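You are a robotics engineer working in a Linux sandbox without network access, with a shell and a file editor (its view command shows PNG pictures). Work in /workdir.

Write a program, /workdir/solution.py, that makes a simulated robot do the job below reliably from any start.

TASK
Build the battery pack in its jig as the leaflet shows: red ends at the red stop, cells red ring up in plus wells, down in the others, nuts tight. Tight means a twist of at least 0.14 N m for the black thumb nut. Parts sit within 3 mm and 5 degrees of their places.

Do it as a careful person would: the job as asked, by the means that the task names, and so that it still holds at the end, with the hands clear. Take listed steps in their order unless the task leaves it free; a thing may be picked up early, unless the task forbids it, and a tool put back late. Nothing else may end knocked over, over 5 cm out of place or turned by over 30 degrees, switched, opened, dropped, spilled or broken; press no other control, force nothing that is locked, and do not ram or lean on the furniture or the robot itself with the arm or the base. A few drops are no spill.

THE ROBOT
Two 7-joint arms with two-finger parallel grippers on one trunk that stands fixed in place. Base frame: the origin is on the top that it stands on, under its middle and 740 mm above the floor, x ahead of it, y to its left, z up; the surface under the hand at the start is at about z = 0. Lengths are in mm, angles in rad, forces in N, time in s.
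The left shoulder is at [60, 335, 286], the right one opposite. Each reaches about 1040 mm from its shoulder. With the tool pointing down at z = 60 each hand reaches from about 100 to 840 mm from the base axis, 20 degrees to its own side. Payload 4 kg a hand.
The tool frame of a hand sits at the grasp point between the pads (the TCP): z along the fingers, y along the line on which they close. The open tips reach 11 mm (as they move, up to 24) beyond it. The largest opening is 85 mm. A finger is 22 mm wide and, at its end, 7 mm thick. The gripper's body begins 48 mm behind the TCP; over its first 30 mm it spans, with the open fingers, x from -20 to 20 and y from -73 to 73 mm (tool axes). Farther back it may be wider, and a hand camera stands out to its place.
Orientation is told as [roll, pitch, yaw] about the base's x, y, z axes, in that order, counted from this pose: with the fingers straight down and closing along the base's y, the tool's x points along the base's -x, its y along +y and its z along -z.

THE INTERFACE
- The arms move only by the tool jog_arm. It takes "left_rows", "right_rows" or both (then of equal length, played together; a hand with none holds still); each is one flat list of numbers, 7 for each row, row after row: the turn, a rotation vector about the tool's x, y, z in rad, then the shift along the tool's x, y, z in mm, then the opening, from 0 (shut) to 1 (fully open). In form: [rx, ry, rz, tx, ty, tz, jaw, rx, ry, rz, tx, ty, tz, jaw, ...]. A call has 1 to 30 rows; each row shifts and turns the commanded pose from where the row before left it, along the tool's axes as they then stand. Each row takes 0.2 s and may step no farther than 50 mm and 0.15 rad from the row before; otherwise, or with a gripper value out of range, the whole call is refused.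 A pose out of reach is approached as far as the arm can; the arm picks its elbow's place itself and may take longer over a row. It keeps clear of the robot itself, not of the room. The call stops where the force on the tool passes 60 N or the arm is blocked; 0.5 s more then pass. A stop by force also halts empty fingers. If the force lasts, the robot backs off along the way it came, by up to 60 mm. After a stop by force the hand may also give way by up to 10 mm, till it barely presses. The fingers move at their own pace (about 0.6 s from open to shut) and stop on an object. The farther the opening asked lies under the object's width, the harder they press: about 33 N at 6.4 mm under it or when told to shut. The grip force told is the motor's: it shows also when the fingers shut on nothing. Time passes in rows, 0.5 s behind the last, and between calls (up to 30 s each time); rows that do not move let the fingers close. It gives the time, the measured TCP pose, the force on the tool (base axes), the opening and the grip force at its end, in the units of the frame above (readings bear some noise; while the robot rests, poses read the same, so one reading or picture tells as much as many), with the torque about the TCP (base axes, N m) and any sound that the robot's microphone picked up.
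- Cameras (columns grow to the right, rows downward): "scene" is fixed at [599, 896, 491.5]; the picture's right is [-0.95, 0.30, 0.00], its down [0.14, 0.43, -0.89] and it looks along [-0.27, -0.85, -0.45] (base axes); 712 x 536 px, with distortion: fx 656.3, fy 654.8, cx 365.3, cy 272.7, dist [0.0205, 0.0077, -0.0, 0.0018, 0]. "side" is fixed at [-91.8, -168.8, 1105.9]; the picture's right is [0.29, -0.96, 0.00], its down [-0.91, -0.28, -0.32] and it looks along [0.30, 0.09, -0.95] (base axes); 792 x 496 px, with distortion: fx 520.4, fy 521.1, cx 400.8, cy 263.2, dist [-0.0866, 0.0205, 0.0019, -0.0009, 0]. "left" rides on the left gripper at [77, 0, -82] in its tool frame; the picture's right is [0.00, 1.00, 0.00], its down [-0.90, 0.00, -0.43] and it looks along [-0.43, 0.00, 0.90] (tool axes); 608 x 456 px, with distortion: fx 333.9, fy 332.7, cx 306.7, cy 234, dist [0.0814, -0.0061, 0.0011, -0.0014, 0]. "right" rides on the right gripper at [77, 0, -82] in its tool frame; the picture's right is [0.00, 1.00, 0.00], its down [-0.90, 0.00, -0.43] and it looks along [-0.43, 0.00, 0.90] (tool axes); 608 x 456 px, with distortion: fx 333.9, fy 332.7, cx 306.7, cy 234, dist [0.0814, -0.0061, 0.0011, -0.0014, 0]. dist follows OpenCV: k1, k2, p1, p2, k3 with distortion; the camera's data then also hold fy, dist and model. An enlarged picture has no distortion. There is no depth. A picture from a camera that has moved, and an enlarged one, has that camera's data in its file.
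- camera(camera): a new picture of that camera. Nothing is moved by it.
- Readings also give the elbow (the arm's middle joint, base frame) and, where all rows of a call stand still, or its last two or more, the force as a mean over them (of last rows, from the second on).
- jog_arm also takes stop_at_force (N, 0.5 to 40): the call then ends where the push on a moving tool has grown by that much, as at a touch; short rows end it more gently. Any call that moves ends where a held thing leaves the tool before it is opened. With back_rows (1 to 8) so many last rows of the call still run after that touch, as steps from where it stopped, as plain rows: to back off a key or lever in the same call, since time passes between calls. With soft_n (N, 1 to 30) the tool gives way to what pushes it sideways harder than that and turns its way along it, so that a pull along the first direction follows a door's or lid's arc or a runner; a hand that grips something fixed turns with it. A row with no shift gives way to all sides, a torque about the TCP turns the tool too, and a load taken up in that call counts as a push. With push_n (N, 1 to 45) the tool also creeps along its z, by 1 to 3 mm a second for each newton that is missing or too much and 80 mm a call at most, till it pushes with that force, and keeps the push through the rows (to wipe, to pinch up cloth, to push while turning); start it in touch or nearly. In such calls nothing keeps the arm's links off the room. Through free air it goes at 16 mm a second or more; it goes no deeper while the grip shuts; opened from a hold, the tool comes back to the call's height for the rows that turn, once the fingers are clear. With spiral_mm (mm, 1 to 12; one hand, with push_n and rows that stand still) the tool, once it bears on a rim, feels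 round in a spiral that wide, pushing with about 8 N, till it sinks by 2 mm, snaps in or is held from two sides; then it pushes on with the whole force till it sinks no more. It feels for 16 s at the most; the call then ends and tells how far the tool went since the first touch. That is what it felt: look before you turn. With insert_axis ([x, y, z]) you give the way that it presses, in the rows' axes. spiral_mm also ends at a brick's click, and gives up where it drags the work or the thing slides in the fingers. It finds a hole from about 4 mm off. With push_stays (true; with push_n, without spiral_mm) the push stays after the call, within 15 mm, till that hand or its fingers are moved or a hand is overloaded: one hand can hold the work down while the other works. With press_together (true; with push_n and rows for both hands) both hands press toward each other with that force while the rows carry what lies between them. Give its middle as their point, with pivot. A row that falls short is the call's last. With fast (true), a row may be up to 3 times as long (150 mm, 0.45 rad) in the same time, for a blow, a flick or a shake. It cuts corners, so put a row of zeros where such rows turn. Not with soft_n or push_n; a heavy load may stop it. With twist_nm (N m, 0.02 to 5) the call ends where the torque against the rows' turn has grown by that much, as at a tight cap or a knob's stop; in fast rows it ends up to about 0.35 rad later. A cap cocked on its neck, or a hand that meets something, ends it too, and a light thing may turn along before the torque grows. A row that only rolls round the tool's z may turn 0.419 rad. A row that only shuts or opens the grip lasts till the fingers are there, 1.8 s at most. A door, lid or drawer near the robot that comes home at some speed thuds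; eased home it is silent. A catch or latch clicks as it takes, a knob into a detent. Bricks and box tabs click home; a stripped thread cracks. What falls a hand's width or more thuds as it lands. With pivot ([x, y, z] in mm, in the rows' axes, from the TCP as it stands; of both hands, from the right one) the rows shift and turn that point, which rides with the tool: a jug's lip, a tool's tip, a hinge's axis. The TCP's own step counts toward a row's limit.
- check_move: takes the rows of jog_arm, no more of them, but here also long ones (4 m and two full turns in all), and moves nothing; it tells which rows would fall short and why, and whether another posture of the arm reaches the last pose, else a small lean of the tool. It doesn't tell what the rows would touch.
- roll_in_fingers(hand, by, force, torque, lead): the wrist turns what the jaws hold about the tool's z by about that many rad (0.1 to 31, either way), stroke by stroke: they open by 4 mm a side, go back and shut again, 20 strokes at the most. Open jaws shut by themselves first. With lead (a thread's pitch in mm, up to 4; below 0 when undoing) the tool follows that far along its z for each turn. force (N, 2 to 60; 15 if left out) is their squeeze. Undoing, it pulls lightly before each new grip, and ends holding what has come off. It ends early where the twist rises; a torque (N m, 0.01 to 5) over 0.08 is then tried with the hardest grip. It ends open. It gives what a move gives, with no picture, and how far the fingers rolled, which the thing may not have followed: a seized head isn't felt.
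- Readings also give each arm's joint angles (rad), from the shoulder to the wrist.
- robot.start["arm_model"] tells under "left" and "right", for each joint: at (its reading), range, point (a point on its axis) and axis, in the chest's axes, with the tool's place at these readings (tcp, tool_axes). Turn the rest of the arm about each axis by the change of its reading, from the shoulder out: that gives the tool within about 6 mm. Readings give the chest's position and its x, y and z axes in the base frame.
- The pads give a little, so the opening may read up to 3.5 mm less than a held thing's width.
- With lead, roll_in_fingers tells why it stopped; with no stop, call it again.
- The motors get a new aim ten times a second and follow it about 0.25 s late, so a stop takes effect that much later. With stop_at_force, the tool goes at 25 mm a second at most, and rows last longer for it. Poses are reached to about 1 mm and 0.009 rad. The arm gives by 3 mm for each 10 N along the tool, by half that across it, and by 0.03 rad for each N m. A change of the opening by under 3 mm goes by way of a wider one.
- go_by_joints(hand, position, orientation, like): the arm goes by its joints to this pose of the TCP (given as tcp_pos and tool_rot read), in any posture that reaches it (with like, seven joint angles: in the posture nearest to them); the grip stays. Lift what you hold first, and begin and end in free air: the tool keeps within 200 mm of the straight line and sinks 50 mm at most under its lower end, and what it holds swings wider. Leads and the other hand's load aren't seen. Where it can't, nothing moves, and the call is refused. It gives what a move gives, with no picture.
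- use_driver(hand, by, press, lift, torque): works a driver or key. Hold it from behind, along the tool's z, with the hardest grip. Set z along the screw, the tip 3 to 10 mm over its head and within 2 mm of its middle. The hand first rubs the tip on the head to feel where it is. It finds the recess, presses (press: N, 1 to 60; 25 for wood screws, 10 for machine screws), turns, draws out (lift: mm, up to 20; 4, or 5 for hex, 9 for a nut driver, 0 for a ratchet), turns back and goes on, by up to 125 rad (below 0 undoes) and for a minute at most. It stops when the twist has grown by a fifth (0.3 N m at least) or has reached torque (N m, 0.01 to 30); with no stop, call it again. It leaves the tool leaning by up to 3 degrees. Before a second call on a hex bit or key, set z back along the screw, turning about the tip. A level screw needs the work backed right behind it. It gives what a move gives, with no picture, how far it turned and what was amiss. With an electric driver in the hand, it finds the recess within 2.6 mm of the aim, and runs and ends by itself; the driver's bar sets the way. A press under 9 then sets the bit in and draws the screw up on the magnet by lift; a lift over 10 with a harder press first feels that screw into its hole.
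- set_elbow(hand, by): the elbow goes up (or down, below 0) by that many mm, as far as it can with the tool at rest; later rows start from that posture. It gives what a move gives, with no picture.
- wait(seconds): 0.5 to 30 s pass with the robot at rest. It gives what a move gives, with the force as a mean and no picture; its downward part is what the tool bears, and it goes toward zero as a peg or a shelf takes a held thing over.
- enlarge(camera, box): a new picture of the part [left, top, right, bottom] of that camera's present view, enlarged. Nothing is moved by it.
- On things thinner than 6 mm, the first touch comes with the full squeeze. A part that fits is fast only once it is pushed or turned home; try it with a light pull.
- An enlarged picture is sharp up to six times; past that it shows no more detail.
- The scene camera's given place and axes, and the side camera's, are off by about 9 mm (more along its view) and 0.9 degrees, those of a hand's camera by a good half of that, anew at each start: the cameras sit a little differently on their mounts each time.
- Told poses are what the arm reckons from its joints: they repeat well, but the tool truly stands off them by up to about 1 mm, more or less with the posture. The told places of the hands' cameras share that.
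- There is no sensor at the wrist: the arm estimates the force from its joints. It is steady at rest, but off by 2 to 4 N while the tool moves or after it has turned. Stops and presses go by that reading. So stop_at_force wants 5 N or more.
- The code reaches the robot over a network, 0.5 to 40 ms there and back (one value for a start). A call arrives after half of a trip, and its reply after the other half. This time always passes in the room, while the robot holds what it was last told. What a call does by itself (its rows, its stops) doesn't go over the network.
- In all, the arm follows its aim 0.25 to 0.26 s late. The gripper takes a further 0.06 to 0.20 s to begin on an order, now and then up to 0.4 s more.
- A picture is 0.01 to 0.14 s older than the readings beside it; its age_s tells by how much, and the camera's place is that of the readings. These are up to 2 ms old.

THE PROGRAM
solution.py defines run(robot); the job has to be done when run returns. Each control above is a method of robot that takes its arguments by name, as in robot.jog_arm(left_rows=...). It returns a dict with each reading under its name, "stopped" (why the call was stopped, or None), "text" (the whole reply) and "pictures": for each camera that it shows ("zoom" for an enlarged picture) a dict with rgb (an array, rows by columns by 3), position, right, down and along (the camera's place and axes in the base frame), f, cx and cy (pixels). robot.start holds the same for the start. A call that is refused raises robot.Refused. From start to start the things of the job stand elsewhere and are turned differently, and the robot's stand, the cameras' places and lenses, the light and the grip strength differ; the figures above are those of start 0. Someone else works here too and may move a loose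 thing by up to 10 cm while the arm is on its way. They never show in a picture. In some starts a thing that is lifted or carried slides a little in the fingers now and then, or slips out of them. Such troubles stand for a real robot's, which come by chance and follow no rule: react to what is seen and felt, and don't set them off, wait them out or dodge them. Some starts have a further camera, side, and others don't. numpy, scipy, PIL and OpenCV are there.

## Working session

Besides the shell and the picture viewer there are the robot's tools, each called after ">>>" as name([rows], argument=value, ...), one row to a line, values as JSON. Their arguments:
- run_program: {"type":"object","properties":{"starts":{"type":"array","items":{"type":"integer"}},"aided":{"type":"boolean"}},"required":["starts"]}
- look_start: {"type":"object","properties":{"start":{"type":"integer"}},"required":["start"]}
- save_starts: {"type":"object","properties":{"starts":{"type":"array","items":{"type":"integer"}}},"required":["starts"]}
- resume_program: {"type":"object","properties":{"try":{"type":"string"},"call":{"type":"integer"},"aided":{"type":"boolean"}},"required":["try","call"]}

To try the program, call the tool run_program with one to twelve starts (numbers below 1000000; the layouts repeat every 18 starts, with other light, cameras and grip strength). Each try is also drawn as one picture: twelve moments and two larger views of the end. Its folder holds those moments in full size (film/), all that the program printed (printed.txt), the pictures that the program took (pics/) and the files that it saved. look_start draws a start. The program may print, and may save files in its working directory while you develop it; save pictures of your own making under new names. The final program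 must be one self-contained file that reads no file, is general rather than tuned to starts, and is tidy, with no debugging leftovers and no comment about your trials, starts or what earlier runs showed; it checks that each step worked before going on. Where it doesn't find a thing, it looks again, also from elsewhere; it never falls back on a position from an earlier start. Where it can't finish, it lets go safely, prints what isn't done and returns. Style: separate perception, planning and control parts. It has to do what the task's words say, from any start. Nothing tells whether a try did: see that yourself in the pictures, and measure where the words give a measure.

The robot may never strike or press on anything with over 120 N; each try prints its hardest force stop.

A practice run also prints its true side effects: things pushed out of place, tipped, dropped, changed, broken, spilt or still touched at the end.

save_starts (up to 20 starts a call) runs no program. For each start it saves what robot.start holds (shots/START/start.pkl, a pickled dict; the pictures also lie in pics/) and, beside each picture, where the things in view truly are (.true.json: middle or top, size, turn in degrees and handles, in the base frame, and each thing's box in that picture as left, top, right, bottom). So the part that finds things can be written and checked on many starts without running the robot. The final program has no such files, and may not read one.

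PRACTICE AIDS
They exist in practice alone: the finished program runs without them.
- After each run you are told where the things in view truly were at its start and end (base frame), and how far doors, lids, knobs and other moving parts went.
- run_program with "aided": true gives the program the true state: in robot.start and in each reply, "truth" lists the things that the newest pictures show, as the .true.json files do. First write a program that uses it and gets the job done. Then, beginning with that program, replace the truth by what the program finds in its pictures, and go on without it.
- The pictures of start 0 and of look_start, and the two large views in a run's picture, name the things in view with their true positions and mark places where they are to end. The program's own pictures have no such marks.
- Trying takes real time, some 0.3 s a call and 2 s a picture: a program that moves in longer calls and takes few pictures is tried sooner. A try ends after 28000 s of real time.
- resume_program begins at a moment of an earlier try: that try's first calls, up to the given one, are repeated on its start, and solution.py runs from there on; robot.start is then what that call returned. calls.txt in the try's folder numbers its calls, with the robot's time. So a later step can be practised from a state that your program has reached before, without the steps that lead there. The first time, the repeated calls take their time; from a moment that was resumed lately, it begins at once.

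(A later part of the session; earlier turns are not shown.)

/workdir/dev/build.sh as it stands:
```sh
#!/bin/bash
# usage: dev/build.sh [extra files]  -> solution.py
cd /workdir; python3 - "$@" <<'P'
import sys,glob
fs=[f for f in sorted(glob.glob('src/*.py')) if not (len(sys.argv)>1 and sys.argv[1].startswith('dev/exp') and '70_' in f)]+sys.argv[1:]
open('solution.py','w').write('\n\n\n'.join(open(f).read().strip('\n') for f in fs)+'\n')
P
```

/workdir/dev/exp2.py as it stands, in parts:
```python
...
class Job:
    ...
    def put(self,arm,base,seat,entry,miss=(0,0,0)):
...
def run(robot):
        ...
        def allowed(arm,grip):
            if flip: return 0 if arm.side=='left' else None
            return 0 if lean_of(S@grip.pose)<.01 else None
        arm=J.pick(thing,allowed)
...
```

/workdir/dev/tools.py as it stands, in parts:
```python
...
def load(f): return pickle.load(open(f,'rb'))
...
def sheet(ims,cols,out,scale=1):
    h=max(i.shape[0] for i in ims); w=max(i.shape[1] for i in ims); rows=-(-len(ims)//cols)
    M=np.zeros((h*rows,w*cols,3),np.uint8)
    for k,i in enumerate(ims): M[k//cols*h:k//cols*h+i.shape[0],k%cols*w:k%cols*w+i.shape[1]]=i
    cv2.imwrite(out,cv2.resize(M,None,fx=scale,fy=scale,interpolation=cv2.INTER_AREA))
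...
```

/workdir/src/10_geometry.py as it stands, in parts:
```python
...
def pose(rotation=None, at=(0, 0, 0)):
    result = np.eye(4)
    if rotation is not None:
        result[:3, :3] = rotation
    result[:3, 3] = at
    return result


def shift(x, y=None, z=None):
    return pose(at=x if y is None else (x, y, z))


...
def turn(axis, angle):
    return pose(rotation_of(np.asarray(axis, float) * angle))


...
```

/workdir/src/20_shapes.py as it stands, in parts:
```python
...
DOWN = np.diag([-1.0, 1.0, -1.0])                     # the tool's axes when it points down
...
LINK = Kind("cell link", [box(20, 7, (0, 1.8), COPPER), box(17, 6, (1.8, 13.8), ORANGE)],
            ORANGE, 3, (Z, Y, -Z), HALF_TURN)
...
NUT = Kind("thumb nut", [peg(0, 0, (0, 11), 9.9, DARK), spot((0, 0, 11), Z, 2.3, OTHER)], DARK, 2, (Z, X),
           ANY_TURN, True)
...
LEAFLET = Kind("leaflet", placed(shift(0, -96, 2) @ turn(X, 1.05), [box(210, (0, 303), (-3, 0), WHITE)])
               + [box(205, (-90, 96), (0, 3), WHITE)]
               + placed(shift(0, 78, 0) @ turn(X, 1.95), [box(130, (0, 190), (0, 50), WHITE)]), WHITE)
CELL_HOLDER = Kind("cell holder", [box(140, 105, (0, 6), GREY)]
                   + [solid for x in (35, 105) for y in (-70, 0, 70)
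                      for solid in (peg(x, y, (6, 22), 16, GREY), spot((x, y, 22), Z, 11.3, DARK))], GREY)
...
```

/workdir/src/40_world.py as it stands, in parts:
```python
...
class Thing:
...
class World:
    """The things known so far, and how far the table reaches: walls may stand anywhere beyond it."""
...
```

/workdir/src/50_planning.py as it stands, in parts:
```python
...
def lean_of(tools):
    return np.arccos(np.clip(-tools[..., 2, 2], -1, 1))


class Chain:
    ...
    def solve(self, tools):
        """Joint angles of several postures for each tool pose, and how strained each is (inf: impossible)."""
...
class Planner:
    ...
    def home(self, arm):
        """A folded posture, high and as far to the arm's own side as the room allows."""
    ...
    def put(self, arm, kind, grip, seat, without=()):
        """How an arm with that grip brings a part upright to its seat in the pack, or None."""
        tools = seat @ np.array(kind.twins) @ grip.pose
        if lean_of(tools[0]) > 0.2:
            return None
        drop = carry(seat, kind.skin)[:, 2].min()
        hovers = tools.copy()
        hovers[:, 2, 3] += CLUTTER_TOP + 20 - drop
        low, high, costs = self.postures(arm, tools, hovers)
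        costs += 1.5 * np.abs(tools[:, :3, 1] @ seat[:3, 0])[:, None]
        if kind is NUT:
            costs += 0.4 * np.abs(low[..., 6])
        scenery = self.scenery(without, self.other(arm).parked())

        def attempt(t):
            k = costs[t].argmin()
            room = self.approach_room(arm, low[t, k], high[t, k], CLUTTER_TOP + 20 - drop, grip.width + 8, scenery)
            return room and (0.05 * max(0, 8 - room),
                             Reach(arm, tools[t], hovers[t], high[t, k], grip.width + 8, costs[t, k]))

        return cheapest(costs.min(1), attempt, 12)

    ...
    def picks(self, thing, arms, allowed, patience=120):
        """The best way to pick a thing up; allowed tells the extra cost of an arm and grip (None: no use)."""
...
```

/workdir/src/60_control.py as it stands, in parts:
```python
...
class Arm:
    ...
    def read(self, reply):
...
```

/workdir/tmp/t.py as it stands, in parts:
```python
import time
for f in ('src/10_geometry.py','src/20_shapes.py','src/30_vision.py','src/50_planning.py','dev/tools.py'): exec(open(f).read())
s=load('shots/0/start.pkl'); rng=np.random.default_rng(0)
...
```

>>> resume_program(try="007_start0", call=401)

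```text
start 0: the program crashed; ended at 575 s after 84 calls; force stops 0; side effects: none; picture: runs/008_start0/film.png
truly, at the start (base frame, mm): cell case middle [502.0, -379.0, 58.0], turned -161.0 degrees; white cell frame middle [473.0, -58.0, 9.0], turned 77.0 degrees; green balance board middle [291.0, -301.0, 23.0], turned 78.0 degrees; blue pack cover middle [148.0, -220.0, 14.0], turned 174.0 degrees; red-ringed cell middle [415.0, 370.0, 41.0], turned -109.0 degrees; red-ringed cell middle [415.0, 289.0, 41.0], turned 49.0 degrees; red-ringed cell middle [395.0, 200.0, 41.0], turned -90.0 degrees; red-ringed cell middle [570.0, 433.0, 35.0], turned -140.0 degrees; red-ringed cell middle [489.0, 116.0, 35.0], turned 41.0 degrees; red-ringed cell middle [494.0, 190.0, 41.0], turned 39.0 degrees; orange cell link middle [205.0, 372.0, 10.0], turned 6.0 degrees; orange cell link middle [329.0, 411.0, 7.0], turned -28.0 degrees; orange cell link middle [459.0, 414.0, 7.0], turned -158.0 degrees; black thumb nut middle [140.0, 175.0, 6.0], turned -28.0 degrees; black thumb nut middle [192.0, 28.0, 6.0], turned 50.0 degrees; leaflet middle [665.0, -18.0, 133.0], turned -81.0 degrees
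truly, at the end (base frame, mm): cell case middle [360.0, -10.0, 62.0], turned -90.0 degrees; white cell frame middle [361.0, -11.0, 77.0], turned 90.0 degrees; green balance board middle [291.0, -301.0, 23.0], turned 78.0 degrees; blue pack cover middle [148.0, -220.0, 14.0], turned 174.0 degrees; red-ringed cell middle [361.0, 2.0, 47.0], turned -36.0 degrees; red-ringed cell middle [361.0, -48.0, 47.0], turned -79.0 degrees; red-ringed cell middle [361.0, -23.0, 47.0], turned -120.0 degrees; red-ringed cell middle [360.0, 52.0, 47.0], turned 169.0 degrees; red-ringed cell middle [361.0, -73.0, 47.0], turned -49.0 degrees; red-ringed cell middle [361.0, 27.0, 47.0], turned 11.0 degrees; orange cell link middle [205.0, 372.0, 10.0], turned 6.0 degrees; orange cell link middle [361.0, -60.0, 90.0], turned -90.0 degrees; orange cell link middle [361.0, -11.0, 90.0], turned 89.0 degrees; black thumb nut middle [140.0, 175.0, 6.0], turned -28.0 degrees; black thumb nut middle [192.0, 28.0, 6.0], turned 50.0 degrees; leaflet middle [665.0, -18.0, 133.0], turned -81.0 degrees
.27 0.39 2.18 2.87 1.43]
 descended True None [ 0.73 -0.9  -0.21  1.    0.26  1.41] [-0.5 -2.2 -0.2]
 shut 12.0 33.0 [-0.5 -2.3  0.2]
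 lifted 12.0 None
 inhand [  0.64  -1.07   0.41   1.4  -31.94  -1.28] sup 0.84 n 97 [0.21 0.14 0.26 4.83 7.07 5.18]
travel left 1 0.03s [361. -11. 176.] [0.86 0.49 0.   1.65 0.03 1.02 0.7 ]
  posture off [-0.02  0.   -0.03  0.    0.02 -0.   -0.02]
observer 0.1s
travel right 1 0.03s [471. -74. 258.] [ 0.29  0.74 -0.    1.1  -0.43  1.73 -0.79]
  high 2 part in seat [-1.73 -0.38 27.33 -4.45 -3.91 -7.68] sup 0.80 0.86 n 122 37 base moved [ 0.57 -0.66  0.13  0.24 -0.06  6.56]
  high 3 part in seat [-1.88 -0.82 27.5  -7.93 13.35 16.2 ] sup 0.75 0.92 n 145 340 base moved [ 0.61 -0.65 -0.2   0.09 -0.2   6.32]
  low 2 part in seat [ 0.94  0.99 11.89 -6.43  1.1  -0.36] sup 0.74 0.83 n 109 24 base moved [-0.05 -0.62  0.1   0.29 -0.11 -1.46]
  low 3 part in seat [  0.49   0.58  11.41 -13.62  22.43   7.4 ] sup 0.67 0.91 n 129 323 base moved [ 0.11 -0.55  0.01  0.51  0.2   0.3 ]
 insert False stopped in row 9 (left hand): the force on the tool changed by as much as was asked; the commanded pose now lies on the row's line, as far along as the tool got tool vs seat [-0.56 -0.05  1.43 -1.14  6.24 -1.24] [0.3 0.6 0.1] 12.0
    clock: 567.9 | left_tcp_pos: [360.3, -11.0, 115.9] | left_tool_rot: [-0.012, -0.003, 1.543] | left_force: [0.3, 0.6, 0.1] | left_moment: [-0.06, 0.32, 0.11] | left_gripper_width: 12.0 | left_gripper_force: 32.8 | left_joint angles: [0.82, 0.565, -0.051, 1.765, 0.054, 0.806, 0.698] | left_elbow: [217.1, 169.0, 641.1
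  in 2 part in seat [-0.76 -0.07  0.55  4.17  7.76 -2.37] sup 0.91 0.62 n 50 8 base moved [ 0.07 -0.34  0.01  0.06 -0.01 -0.05]
  in 3 part in seat [-0.38 -0.05  1.02  6.83  2.92 -4.33] sup 0.85 0.90 n 56 304 base moved [ 0.02 -0.33 -0.07  0.17  0.48 -0.07]
 SEATED cell link [  0.14  -0.48  -1.33  -1.35  15.   -38.09] sup 0.85 0.92
==== 10 cell link clock 574.8 561.5 cpu 9
Traceback (most recent call last):
  File "solution.py", line 1427, in run
    arm=J.pick(thing,allowed)
  File "solution.py", line 1338, in pick
    p=self.plan.picks(thing,self.arms,allowed); arm=p.reach.arm
                                                    ^^^^^^^
AttributeError: 'NoneType' object has no attribute 'reach'
```

```bash
cd /workdir && cat > dev/off.py <<'P'
import glob,pickle,warnings
for f in sorted(glob.glob('/workdir/src/*.py')): exec(compile(open(f).read(),f,'exec'))
exec(open('/workdir/dev/tools.py').read())
def P(x,y,z,yaw=0,pitch=0): return shift(x,y,z)@turn(Z,math.radians(yaw))@turn(Y,math.radians(pitch))
class FakeRobot:
    class Refused(Exception): pass
    def __init__(s,n): s.start=load(f'/workdir/shots/{n}/start.pkl')
    def camera(s,camera): return s.start
P
cat > tmp/t1.py <<'P'
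exec(open('dev/off.py').read())
r=FakeRobot(0); arms=[Arm(r,s) for s in('left','right')]
W=World(np.array([[-300,-480,0],[-300,480,0],[790,680,0],[790,-680,0],[-80,680,0],[-80,-680,0.]])); pl=Planner(W,arms)
print(arms[0].chain.low,arms[0].chain.high, arms[0].chain.points)
for a in arms: a.home=pl.home(a)
l=Thing(LINK,P(205,372,3,8,-9)); W.things=[l,Thing(LEAFLET,P(665,-18,0,-81)),Thing(CELL_HOLDER,P(360,270,0))]
p=pl.picks(l,arms,lambda a,g:0); print(p and (p.reach.arm.side,p.grip.pose,p.grip.width,p.reach.joints))
for d in (90,120,150,180,220):
  for z in (20,160):
    t=shift(60+d,335,z)@pose(DOWN); j,s=arms[0].chain.solve(t[None]); print(d,z,s[0].round(1),j[0,0])
P
OMP_NUM_THREADS=1 python3 tmp/t1.py
```

```text
[-3.05 -2.2  -3.05  0.03 -3.05 -2.04 -3.05] [3.05 2.2  3.05 2.53 3.05 2.04 3.05] [[  60.    329.8   157.5 ]
 [  60.02  335.2   285.8 ]
 [  60.04  341.52  496.17]
 [  59.99  335.15  706.58]
 [  59.97  328.83  914.99]
 [  59.96  328.62 1020.98]
 [  59.99  328.46 1188.48]
 [  59.98  328.5  1330.48]]
('left', array([[ 0.87, -0.  , -0.5 ,  7.77],
       [ 0.  , -1.  ,  0.  ,  0.  ],
       [-0.5 , -0.  , -0.87, 33.26],
       [ 0.  ,  0.  ,  0.  ,  1.  ]]), 12, array([-0.23,  0.14,  0.  ,  2.29,  0.03,  1.08,  0.06]))
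90 20 [inf inf inf inf inf inf inf inf inf inf inf inf inf inf] [-0.07  1.12  0.    3.14  3.14  1.12  0.07]
90 160 [inf inf inf inf inf inf inf inf inf inf inf inf inf inf] [-0.07 -0.34  0.    2.66  0.    0.83 -3.07]
120 20 [inf inf inf inf inf inf inf inf inf inf inf inf inf inf] [-0.05  0.72  0.    2.95  3.14  0.53  0.05]
120 160 [inf inf inf inf inf inf inf inf inf inf inf inf inf inf] [-0.05 -0.24  0.    2.61  0.    0.77 -3.09]
150 20 [inf inf inf inf inf inf inf inf inf inf inf inf inf inf] [-0.04  0.61  0.    2.83  3.14  0.3   0.04]
150 160 [inf inf inf inf inf inf inf inf inf inf inf inf inf inf] [-0.04 -0.15  0.    2.55  0.    0.74 -3.1 ]
180 20 [inf inf inf inf inf inf inf inf inf inf inf inf inf inf] [-0.04  0.57  0.    2.72  3.14  0.15  0.04]
180 160 [inf inf inf inf inf inf inf inf inf inf inf inf inf inf] [-0.04 -0.07  0.    2.49  0.    0.72 -3.11]
220 20 [inf inf inf inf inf inf inf inf inf inf inf inf inf inf] [-0.03  0.55  0.    2.59  3.12  0.    0.05]
220 160 [inf inf inf inf inf inf inf inf inf inf inf inf inf inf] [-0.03  0.03  0.    2.39  0.    0.72 -3.11]
```

```bash
cd /workdir && tail -n 3 runs/008_start0/calls.txt; python3 - <<'P'
s=open('src/50_planning.py').read()
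s=s.replace("if lean_of(tools[0]) > 0.2:","if lean_of(tools[0]) > (0.12 if kind is NUT else 0.62):")
open('src/50_planning.py','w').write(s)
s=open('dev/exp2.py').read()
s=s.replace("first=8\n","first=10\n")
s=s.replace("return 0 if lean_of(S@grip.pose)<.01 else None","return 3*lean_of(S@grip.pose) if J.plan.put(arm,thing.kind,grip,S) else None")
open('dev/exp2.py','w').write(s)
P
dev/build.sh dev/exp2.py
```

```text
483 574.8 s wait
484 574.8 s enlarge
485 574.8 s enlarge
```

>>> resume_program(try="008_start0", call=485)

```text
start 0: the program ran to its end; ended at 1038 s after 216 calls; force stops 0; side effects: none; picture: runs/009_start0/film.png
truly, at the start (base frame, mm): cell case middle [502.0, -379.0, 58.0], turned -161.0 degrees; white cell frame middle [473.0, -58.0, 9.0], turned 77.0 degrees; green balance board middle [291.0, -301.0, 23.0], turned 78.0 degrees; blue pack cover middle [148.0, -220.0, 14.0], turned 174.0 degrees; red-ringed cell middle [415.0, 370.0, 41.0], turned -109.0 degrees; red-ringed cell middle [415.0, 289.0, 41.0], turned 49.0 degrees; red-ringed cell middle [395.0, 200.0, 41.0], turned -90.0 degrees; red-ringed cell middle [570.0, 433.0, 35.0], turned -140.0 degrees; red-ringed cell middle [489.0, 116.0, 35.0], turned 41.0 degrees; red-ringed cell middle [494.0, 190.0, 41.0], turned 39.0 degrees; orange cell link middle [205.0, 372.0, 10.0], turned 6.0 degrees; orange cell link middle [329.0, 411.0, 7.0], turned -28.0 degrees; orange cell link middle [459.0, 414.0, 7.0], turned -158.0 degrees; black thumb nut middle [140.0, 175.0, 6.0], turned -28.0 degrees; black thumb nut middle [192.0, 28.0, 6.0], turned 50.0 degrees; leaflet middle [665.0, -18.0, 133.0], turned -81.0 degrees
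truly, at the end (base frame, mm): cell case middle [360.0, -10.0, 62.0], turned -90.0 degrees; white cell frame middle [360.0, -10.0, 77.0], turned 90.0 degrees; green balance board middle [360.0, -11.0, 102.0], turned -90.0 degrees; blue pack cover middle [360.0, -11.0, 101.0], turned -90.0 degrees; red-ringed cell middle [360.0, 2.0, 47.0], turned -34.0 degrees; red-ringed cell middle [360.0, -48.0, 47.0], turned -79.0 degrees; red-ringed cell middle [360.0, -23.0, 47.0], turned -121.0 degrees; red-ringed cell middle [360.0, 52.0, 47.0], turned 166.0 degrees; red-ringed cell middle [360.0, -73.0, 47.0], turned -50.0 degrees; red-ringed cell middle [360.0, 27.0, 47.0], turned 7.0 degrees; orange cell link middle [360.0, 40.0, 89.0], turned -90.0 degrees; orange cell link middle [360.0, -60.0, 89.0], turned -91.0 degrees; orange cell link middle [360.0, -11.0, 89.0], turned 90.0 degrees; black thumb nut middle [360.0, 74.0, 119.0], turned 27.0 degrees; black thumb nut middle [360.0, -94.0, 114.0], turned 15.0 degrees; cell holder middle [360.0, 270.0, 11.0], turned -90.0 degrees
1  1.6  -0.69]
  high 2 part in seat [ 1.59 -0.56 29.36 -8.1  -5.03 -2.37] sup 0.93 0.42 n 99 20 base moved [-0.09 -1.32  1.1   2.89 -0.2   1.23]
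  high 3 part in seat [ -1.03  -1.12  31.18 -11.06 -11.59   0.02] sup 0.90 0.69 n 120 166 base moved [-0.79  1.2  -0.31  0.72 -0.5  -1.26]
  low 2 part in seat [ 2.21  1.16 14.21 -0.62  4.59 -0.32] sup 0.84 0.74 n 91 17 base moved [-0.19 -0.64  0.08  0.16 -0.09  0.62]
  low 3 part in seat [ 2.71  1.24 15.55 -1.91 -0.53  2.21] sup 0.84 0.84 n 112 180 base moved [-0.31 -1.05 -0.98 -0.58 -0.21 -2.  ]
 insert False stopped in row 7 (right hand): the force on the tool changed by as much as was asked; the commanded pose now lies on the row's line, as far along as the tool got tool vs seat [-0.61  1.37 12.47  8.3  -0.42  5.05] [-3.   0.1  1.9] 18.4
    clock: 1008.6 | left_tcp_pos: [442.1, 215.6, 247.5] | left_tool_rot: [-0.002, -0.852, -2.096] | left_force: [-2.7, 0.8, -1.0] | left_moment: [0.1, -0.35, 0.19] | left_gripper_width: 85.2 | left_gripper_force: 0.0 | left_joint angles: [-0.192, 0.627, -0.026, 1.538, -0.602, 1.599, -0.696] | left_elbow: [301.2, 381.9,
  in 2 part in seat [ -0.2   -0.1   11.86  -0.08 -42.19   1.62] sup 0.94 0.66 n 101 19 base moved [-0.74  1.15  0.36  0.42 -0.34  1.77]
  in 3 part in seat [  0.45  -0.04  12.52   0.72 -44.11   4.87] sup 0.93 0.73 n 125 172 base moved [-0.94  0.8  -0.07  0.96 -0.54 -1.45]
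 spiral [-1.11 -1.13  3.77  3.29 -2.45 -5.94] clock: 1015.1 | left_tcp_pos: [442.1, 215.6, 247.5] | left_tool_rot: [-0.002, -0.852, -2.096] | left_force: [-1.7, 1.1, -0.2] | left_mean force: [-2.06, 1.23, -0.53] | left_moment: [0.11, -0.29, 0.09] | left_gripper_width: 85.2 | left_gripper_force: 0.1 | left_joint angles: [-0.192, 0.627, -0.026, 1.538, -0.602, 1.599, -0.696] | left_elbow: [301.2, 381.9, 627.2] | right_tcp_pos: [359.5, 72.7, 137.4] | right_tool_rot: [-0.009, -0.006, -1.578] | right_force: [-0.8, 0.9, -1.3] | right_mean force: [-1.37, -1.13, 5.04] | right_
  in2 2 part in seat [ -0.98  -0.13   3.84   0.16  -9.17 -12.12] sup 0.89 0.67 n 96 18 base moved [-0.59 -0.2  -0.44 -0.39 -0.04  4.78]
  in2 3 part in seat [  0.29  -0.19   4.36  -0.9  -17.91 -10.28] sup 0.88 0.86 n 120 178 base moved [-0.8  -1.26 -0.78 -0.25 -0.17  2.88]
 roll [  -0.71   -0.73    3.67   -7.53   -6.37 -715.85] {'stopped': 'the twist at the wrist rose to the torque asked for', 'clock': 1032.7, 'fingers rolled': 1.466, 'strokes': 2}
 SEATED thumb nut [   0.28   -0.27    4.86    6.35  -30.59 -717.45] sup 0.92 0.88
```

```bash
cd /workdir && grep -v "^    clock" runs/009_start0/printed.txt | sed -e 's/stopped in row.*tool got/STOP/' | cut -c1-200 | grep -v "^travel\|refine\|observer\|lifted\|descended"; ls runs/009_start0/*.png | tr '\n' ' '
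```

```text
left [-0.7   0.04  0.    1.52 -0.    1.58  0.  ]
right [-0.7   0.04 -0.    1.52  0.    1.58  0.  ]
==== 10 cell link clock 574.8 574.8 cpu 1
  posture off [ 0.04 -0.    0.05  0.   -0.01  0.    0.01]
 shut 12.0 32.9 [ 0.9  0.8 -1.6]
 inhand [-0.25  0.14  0.78 -3.09 12.76  5.6 ] sup 0.83 n 113 [0.26 0.08 0.18 2.89 3.04 3.49]
  posture off [ 0.09 -0.    0.09  0.01 -0.01 -0.    0.01]
  high 2 part in seat [-1.08  0.92 28.38  9.45  3.73 -6.91] sup 0.76 0.00 n 148 0 base moved [0. 0. 0. 0. 0. 0.]
  high 3 part in seat [-0.8  -0.04 27.91  9.72 -0.63 -6.09] sup 0.80 0.90 n 200 332 base moved [ 0.9   0.52  0.45  0.49  0.15 -0.84]
  low 2 part in seat [-0.04 -0.15 10.97 -3.08  7.21 -1.08] sup 0.78 0.71 n 146 29 base moved [ 0.63  0.46  0.3   0.2   0.28 -2.35]
  low 3 part in seat [-0.44 -0.25 10.82 -3.46  6.57 -1.5 ] sup 0.77 0.88 n 189 367 base moved [ 0.81  0.16  0.39  0.45  0.26 -0.4 ]
 insert False STOP tool vs seat [ 0.45 -1.13 -0.39  2.17  4.9  -2.29] [-0.6 -0.9  0.3] 12.0
  in 2 part in seat [ 2.72  0.4   0.51 -2.73 15.42  5.22] sup 0.78 0.92 n 54 54 base moved [ 0.47 -0.27  0.51  0.5   0.45 -1.76]
  in 3 part in seat [ 0.02  0.25 -0.67 -6.17 27.83  9.64] sup 0.94 0.90 n 67 395 base moved [ 0.65 -0.19  0.47  0.68  0.49  0.34]
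 SEATED cell link [ 1.25  0.25 -0.66 -4.5   7.27 -5.2 ] sup 0.80 0.89
==== 11 balance board clock 617.9 604.0 cpu 5
  posture off [ 0.11 -0.01  0.11  0.01 -0.01 -0.    0.  ]
 shut 32.0 32.9 [-0.1  0.3 -1. ]
 inhand [ -1.86  -0.56   0.54  -6.89 -12.44  -3.95] sup 0.96 n 219 [0.07 0.07 0.14 2.66 6.74 0.73]
  posture off [ 0.02 -0.    0.03  0.   -0.02  0.    0.02]
  high 2 part in seat [ 0.23  0.3  42.28 -5.12 -0.47  1.49] sup 0.94 0.00 n 440 0 base moved [0. 0. 0. 0. 0. 0.]
  high 3 part in seat [ 0.35  0.56 42.03 -4.95  0.4   5.65] sup 0.90 0.82 n 610 75 base moved [-0.18  0.09  0.26 -0.19 -0.32 -3.65]
  low 2 part in seat [-0.7   0.26 24.71  3.93 -4.22 -6.63] sup 0.96 0.00 n 446 0 base moved [0. 0. 0. 0. 0. 0.]
  low 3 part in seat [-0.81  0.23 24.77  2.18 -1.28 -2.17] sup 0.92 0.75 n 636 69 base moved [ 0.06 -0.16  0.03 -0.06 -0.32 -4.07]
 insert False STOP tool vs seat [-0.29 -0.28  0.7  -7.17 -4.31  0.95] [-0.1 -0.3  0.3] 32.0
  in 2 part in seat [-0.06  0.27  0.89 -3.24  1.09 -4.09] sup 0.99 1.00 n 448 16 base moved [ 0.   -0.28 -0.04  0.01 -0.   -0.01]
  in 3 part in seat [-0.04  0.52  0.82 -2.68  1.66 -1.09] sup 0.93 0.90 n 637 96 base moved [-0.24 -0.24  0.05  0.53  0.04 -2.74]
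 SEATED balance board [ 0.08  0.49  0.78 -3.63 -3.98  0.07] sup 0.95 0.88
==== 12 pack cover clock 670.0 654.5 cpu 12
  posture off [ 0.13 -0.    0.13  0.   -0.01 -0.    0.01]
 shut 39.6 32.3 [ 1.2 -1.5  0. ]
 inhand [-0.52  0.98 -1.02 -6.39 23.71  5.22] sup 1.00 n 237 [0.08 0.15 0.13 8.04 2.43 0.63]
  high 2 part in seat [ 0.15 -0.02 31.8  -2.31 -5.97 -6.54] sup 0.96 0.00 n 454 0 base moved [0. 0. 0. 0. 0. 0.]
  high 3 part in seat [-1.76 -0.22 31.53 -0.26 -6.67 -6.27] sup 0.92 0.79 n 684 55 base moved [-0.21  1.87  0.27 -0.22 -0.17 -0.14]
  low 2 part in seat [ 0.92  0.22 19.18 -2.08  4.83 -7.53] sup 0.98 0.00 n 464 0 base moved [0. 0. 0. 0. 0. 0.]
  low 3 part in seat [-0.54 -0.08 19.24  1.56  4.21 -9.45] sup 0.94 0.82 n 706 62 base moved [-0.34  1.43 -0.07  0.03 -0.09  2.11]
 insert False STOP tool vs seat [-0.07  0.12  2.88 -3.2   3.76  0.68] [-2.6 -3.9 -1.4] 39.2
  in 2 part in seat [ 1.52 -0.37  2.54 -1.93  2.97  0.53] sup 0.99 0.32 n 463 7 base moved [-0.28 -0.13  0.    0.02 -0.06  1.06]
  in 3 part in seat [ 0.49 -0.16  1.69  1.19  3.21  1.47] sup 0.96 0.75 n 716 77 base moved [-0.13  0.93  0.83  0.71  0.08  0.24]
 SEATED pack cover [-0.68  0.01  1.96 -0.13  3.56  6.22] sup 0.96 0.80
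==== 13 thumb nut clock 716.2 701.7 cpu 18
  posture off [ 0.16 -0.01  0.17  0.   -0.01  0.    0.01]
  posture off [-0.02  0.   -0.03  0.    0.02  0.   -0.01]
 shut 18.8 32.8 [ 0.2  0.2 -0.6]
 inhand [ 1.   -0.66 -0.02  3.39 30.28 -0.08] sup 1.00 n 72 [ 0.17  0.12  0.21  9.03 12.08 10.  ]
  high 2 part in seat [  1.03  -0.21  31.42  -5.16 -15.59   1.83] sup 0.95 0.62 n 102 16 base moved [ 0.08  1.51 -0.18 -0.12  0.02  0.28]
  high 3 part in seat [  0.59  -0.26  31.82  -8.45 -15.67   1.53] sup 0.94 0.87 n 122 163 base moved [ 0.28  1.14 -0.51  0.3  -1.53  0.56]
  low 2 part in seat [-1.72  0.8  14.36  3.54  5.1   1.2 ] sup 0.97 0.00 n 104 0 base moved [0. 0. 0. 0. 0. 0.]
  low 3 part in seat [-2.37  0.69 14.94  3.79 11.04  3.62] sup 0.95 0.94 n 126 167 base moved [ 0.34 -0.38 -0.32  0.58 -0.35 -2.41]
 insert False STOP tool vs seat [-0.31 -0.84  4.83  2.72 -2.87  3.33] [-0.6 -2.1 -0.3] 18.4
  in 2 part in seat [1.1  0.23 4.01 1.07 7.01 1.2 ] sup 0.93 0.00 n 97 0 base moved [0. 0. 0. 0. 0. 0.]
  in 3 part in seat [ 0.82  0.16  4.83  3.73 15.64  4.23] sup 0.94 0.93 n 120 162 base moved [ 0.39  0.1  -0.45  0.9  -0.54 -3.05]
 roll [  -1.31   -0.64    3.13   14.77   24.2  1579.16] {'stopped': None, 'clock': 824.7, 'fingers rolled': 17.279, 'strokes': 6}
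 roll [  -1.11   -1.54    1.53    7.69   27.77 1405.09] {'stopped': None, 'clock': 897.9, 'fingers rolled': 15.882, 'strokes': 6}
 roll [  -1.61   -1.64    0.83   28.38    9.63 1406.24] {'stopped': None, 'clock': 958.0, 'fingers rolled': 12.566, 'strokes': 5}
 SEATED thumb nut [  -0.16   -0.21   -0.04  -13.4    40.98 1408.29] sup 0.92 0.97
==== 14 thumb nut clock 753.9 963.2 cpu 22
  posture off [ 0.05  0.    0.05 -0.   -0.    0.01  0.01]
 shut 18.4 32.8 [-1.7  0.6 -0.9]
 inhand [-0.73  0.08 -0.39  0.19 -7.   -0.04] sup 0.97 n 66 [ 0.11  0.16  0.2   7.67  6.7  10.  ]
  posture off [-0.03  0.   -0.04 -0.    0.03 -0.   -0.02]
  high 2 part in seat [ 1.59 -0.56 29.36 -8.1  -5.03 -2.37] sup 0.93 0.42 n 99 20 base moved [-0.09 -1.32  1.1   2.89 -0.2   1.23]
  high 3 part in seat [ -1.03  -1.12  31.18 -11.06 -11.59   0.02] sup 0.90 0.69 n 120 166 base moved [-0.79  1.2  -0.31  0.72 -0.5  -1.26]
  low 2 part in seat [ 2.21  1.16 14.21 -0.62  4.59 -0.32] sup 0.84 0.74 n 91 17 base moved [-0.19 -0.64  0.08  0.16 -0.09  0.62]
  low 3 part in seat [ 2.71  1.24 15.55 -1.91 -0.53  2.21] sup 0.84 0.84 n 112 180 base moved [-0.31 -1.05 -0.98 -0.58 -0.21 -2.  ]
 insert False STOP tool vs seat [-0.61  1.37 12.47  8.3  -0.42  5.05] [-3.   0.1  1.9] 18.4
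  in 2 part in seat [ -0.2   -0.1   11.86  -0.08 -42.19   1.62] sup 0.94 0.66 n 101 19 base moved [-0.74  1.15  0.36  0.42 -0.34  1.77]
  in 3 part in seat [  0.45  -0.04  12.52   0.72 -44.11   4.87] sup 0.93 0.73 n 125 172 base moved [-0.94  0.8  -0.07  0.96 -0.54 -1.45]
 spiral [-1.11 -1.13  3.77  3.29 -2.45 -5.94] clock: 1015.1 | left_tcp_pos: [442.1, 215.6, 247.5] | left_tool_rot: [-0.002, -0.852, -2.096] | left_force: [-1.7, 1.1, -0.2] | left_mean force: [-2.06, 1
  in2 2 part in seat [ -0.98  -0.13   3.84   0.16  -9.17 -12.12] sup 0.89 0.67 n 96 18 base moved [-0.59 -0.2  -0.44 -0.39 -0.04  4.78]
  in2 3 part in seat [  0.29  -0.19   4.36  -0.9  -17.91 -10.28] sup 0.88 0.86 n 120 178 base moved [-0.8  -1.26 -0.78 -0.25 -0.17  2.88]
 roll [  -0.71   -0.73    3.67   -7.53   -6.37 -715.85] {'stopped': 'the twist at the wrist rose to the torque asked for', 'clock': 1032.7, 'fingers rolled': 1.466, 'strokes': 2}
 SEATED thumb nut [   0.28   -0.27    4.86    6.35  -30.59 -717.45] sup 0.92 0.88
runs/009_start0/d001_refine.png runs/009_start0/d002_refine.png runs/009_start0/d003_inhand.png runs/009_start0/d004_high.png runs/009_start0/d005_low.png runs/009_start0/d006_in.png runs/009_start0/d007_seated.png runs/009_start0/d008_refine.png runs/009_start0/d009_refine.png runs/009_start0/d010_inhand.png runs/009_start0/d011_high.png runs/009_start0/d012_low.png runs/009_start0/d013_in.png runs/009_start0/d014_seated.png runs/009_start0/d015_refine.png runs/009_start0/d016_refine.png runs/009_start0/d017_inhand.png runs/009_start0/d018_high.png runs/009_start0/d019_low.png runs/009_start0/d020_in.png runs/009_start0/d021_seated.png runs/009_start0/d022_refine.png runs/009_start0/d023_refine.png runs/009_start0/d024_inhand.png runs/009_start0/d025_high.png runs/009_start0/d026_low.png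 runs/009_start0/d027_in.png runs/009_start0/d028_seated.png runs/009_start0/d029_refine.png runs/009_start0/d030_refine.png runs/009_start0/d031_inhand.png runs/009_start0/d032_high.png runs/009_start0/d033_low.png runs/009_start0/d034_in.png runs/009_start0/d035_in2.png runs/009_start0/d036_seated.png runs/009_start0/film.png 
```

View /workdir/runs/009_start0/film.png

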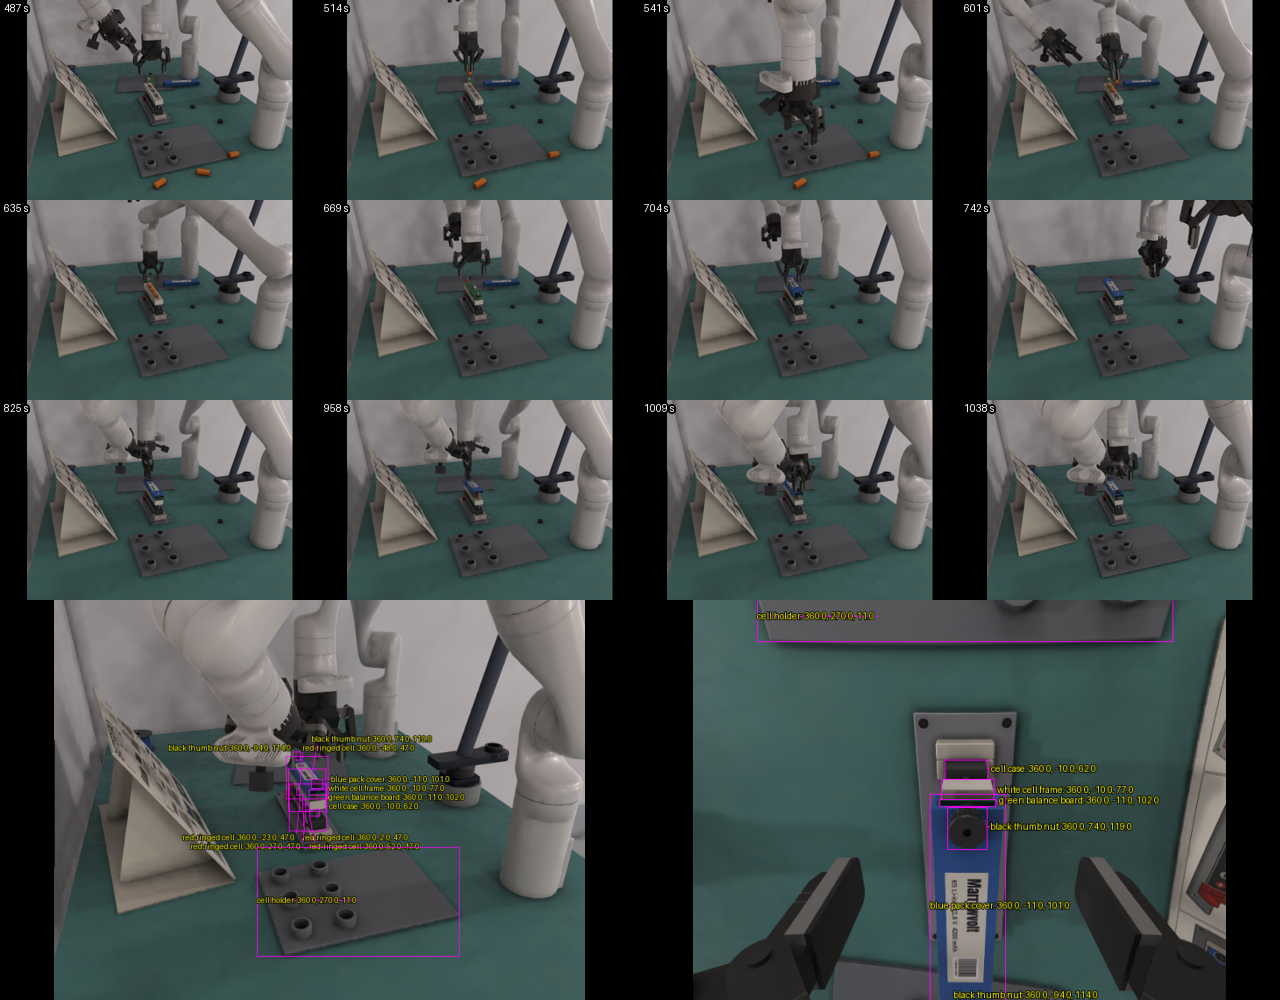

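```bash
cd /workdir && cat > tmp/t2.py <<'P'
exec(open('dev/off.py').read())
ims=[]
for f in sys.argv[1:]:
    vs,gs=load(f)
    ims.append((255*(vs[-1][0].astype(np.float32).clip(0,255)/255)**.6).astype(np.uint8)[:,:,::-1])
sheet(ims,3,'tmp/a.png')
P
R=runs/009_start0; python3 tmp/t2.py $R/d014_seated.pkl $R/d021_seated.pkl $R/d026_low.pkl $R/d027_in.pkl $R/d028_seated.pkl $R/d036_seated.pkl; grep -A1 " spiral" $R/printed.txt | cut -c1-700; tail -n 40 $R/calls.txt | tr '\n' ';'
```

```text
 spiral [-1.11 -1.13  3.77  3.29 -2.45 -5.94] clock: 1015.1 | left_tcp_pos: [442.1, 215.6, 247.5] | left_tool_rot: [-0.002, -0.852, -2.096] | left_force: [-1.7, 1.1, -0.2] | left_mean force: [-2.06, 1.23, -0.53] | left_moment: [0.11, -0.29, 0.09] | left_gripper_width: 85.2 | left_gripper_force: 0.1 | left_joint angles: [-0.192, 0.627, -0.026, 1.538, -0.602, 1.599, -0.696] | left_elbow: [301.2, 381.9, 627.2] | right_tcp_pos: [359.5, 72.7, 137.4] | right_tool_rot: [-0.009, -0.006, -1.578] | right_force: [-0.8, 0.9, -1.3] | right_mean force: [-1.37, -1.13, 5.04] | right_
  in2 2 part in seat [ -0.98  -0.13   3.84   0.16  -9.17 -12.12] sup 0.89 0.67 n 96 18 base moved [-0.59 -0.2  -0.44 -0.39 -0.04  4.78]
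662 979.2 s enlarge;663 980.4 s jog_arm;664 981.1 s jog_arm;665 983.0 s jog_arm;666 984.1 s jog_arm;667 985.5 s jog_arm;668 986.9 s jog_arm;669 987.9 s wait;670 987.9 s enlarge;671 997.6 s go_by_joints;672 1000.3 s go_by_joints;673 1001.0 s jog_arm;674 1002.0 s wait;675 1002.0 s enlarge;676 1002.1 s enlarge;677 1003.1 s wait;678 1003.1 s enlarge;679 1004.4 s jog_arm;680 1005.4 s wait;681 1005.4 s enlarge;682 1005.4 s enlarge;683 1005.5 s enlarge;684 1006.6 s jog_arm;685 1008.6 s jog_arm;686 1009.6 s wait;687 1009.6 s enlarge;688 1009.6 s enlarge;689 1009.7 s enlarge;690 1015.1 s jog_arm;691 1016.1 s wait;692 1016.1 s enlarge;693 1016.1 s enlarge;694 1016.2 s enlarge;695 1032.7 s roll_in_fingers;696 1033.8 s jog_arm;697 1035.5 s jog_arm;698 1036.8 s jog_arm;699 1037.8 s wait;700 1037.8 s enlarge;701 1037.8 s enlarge;
```

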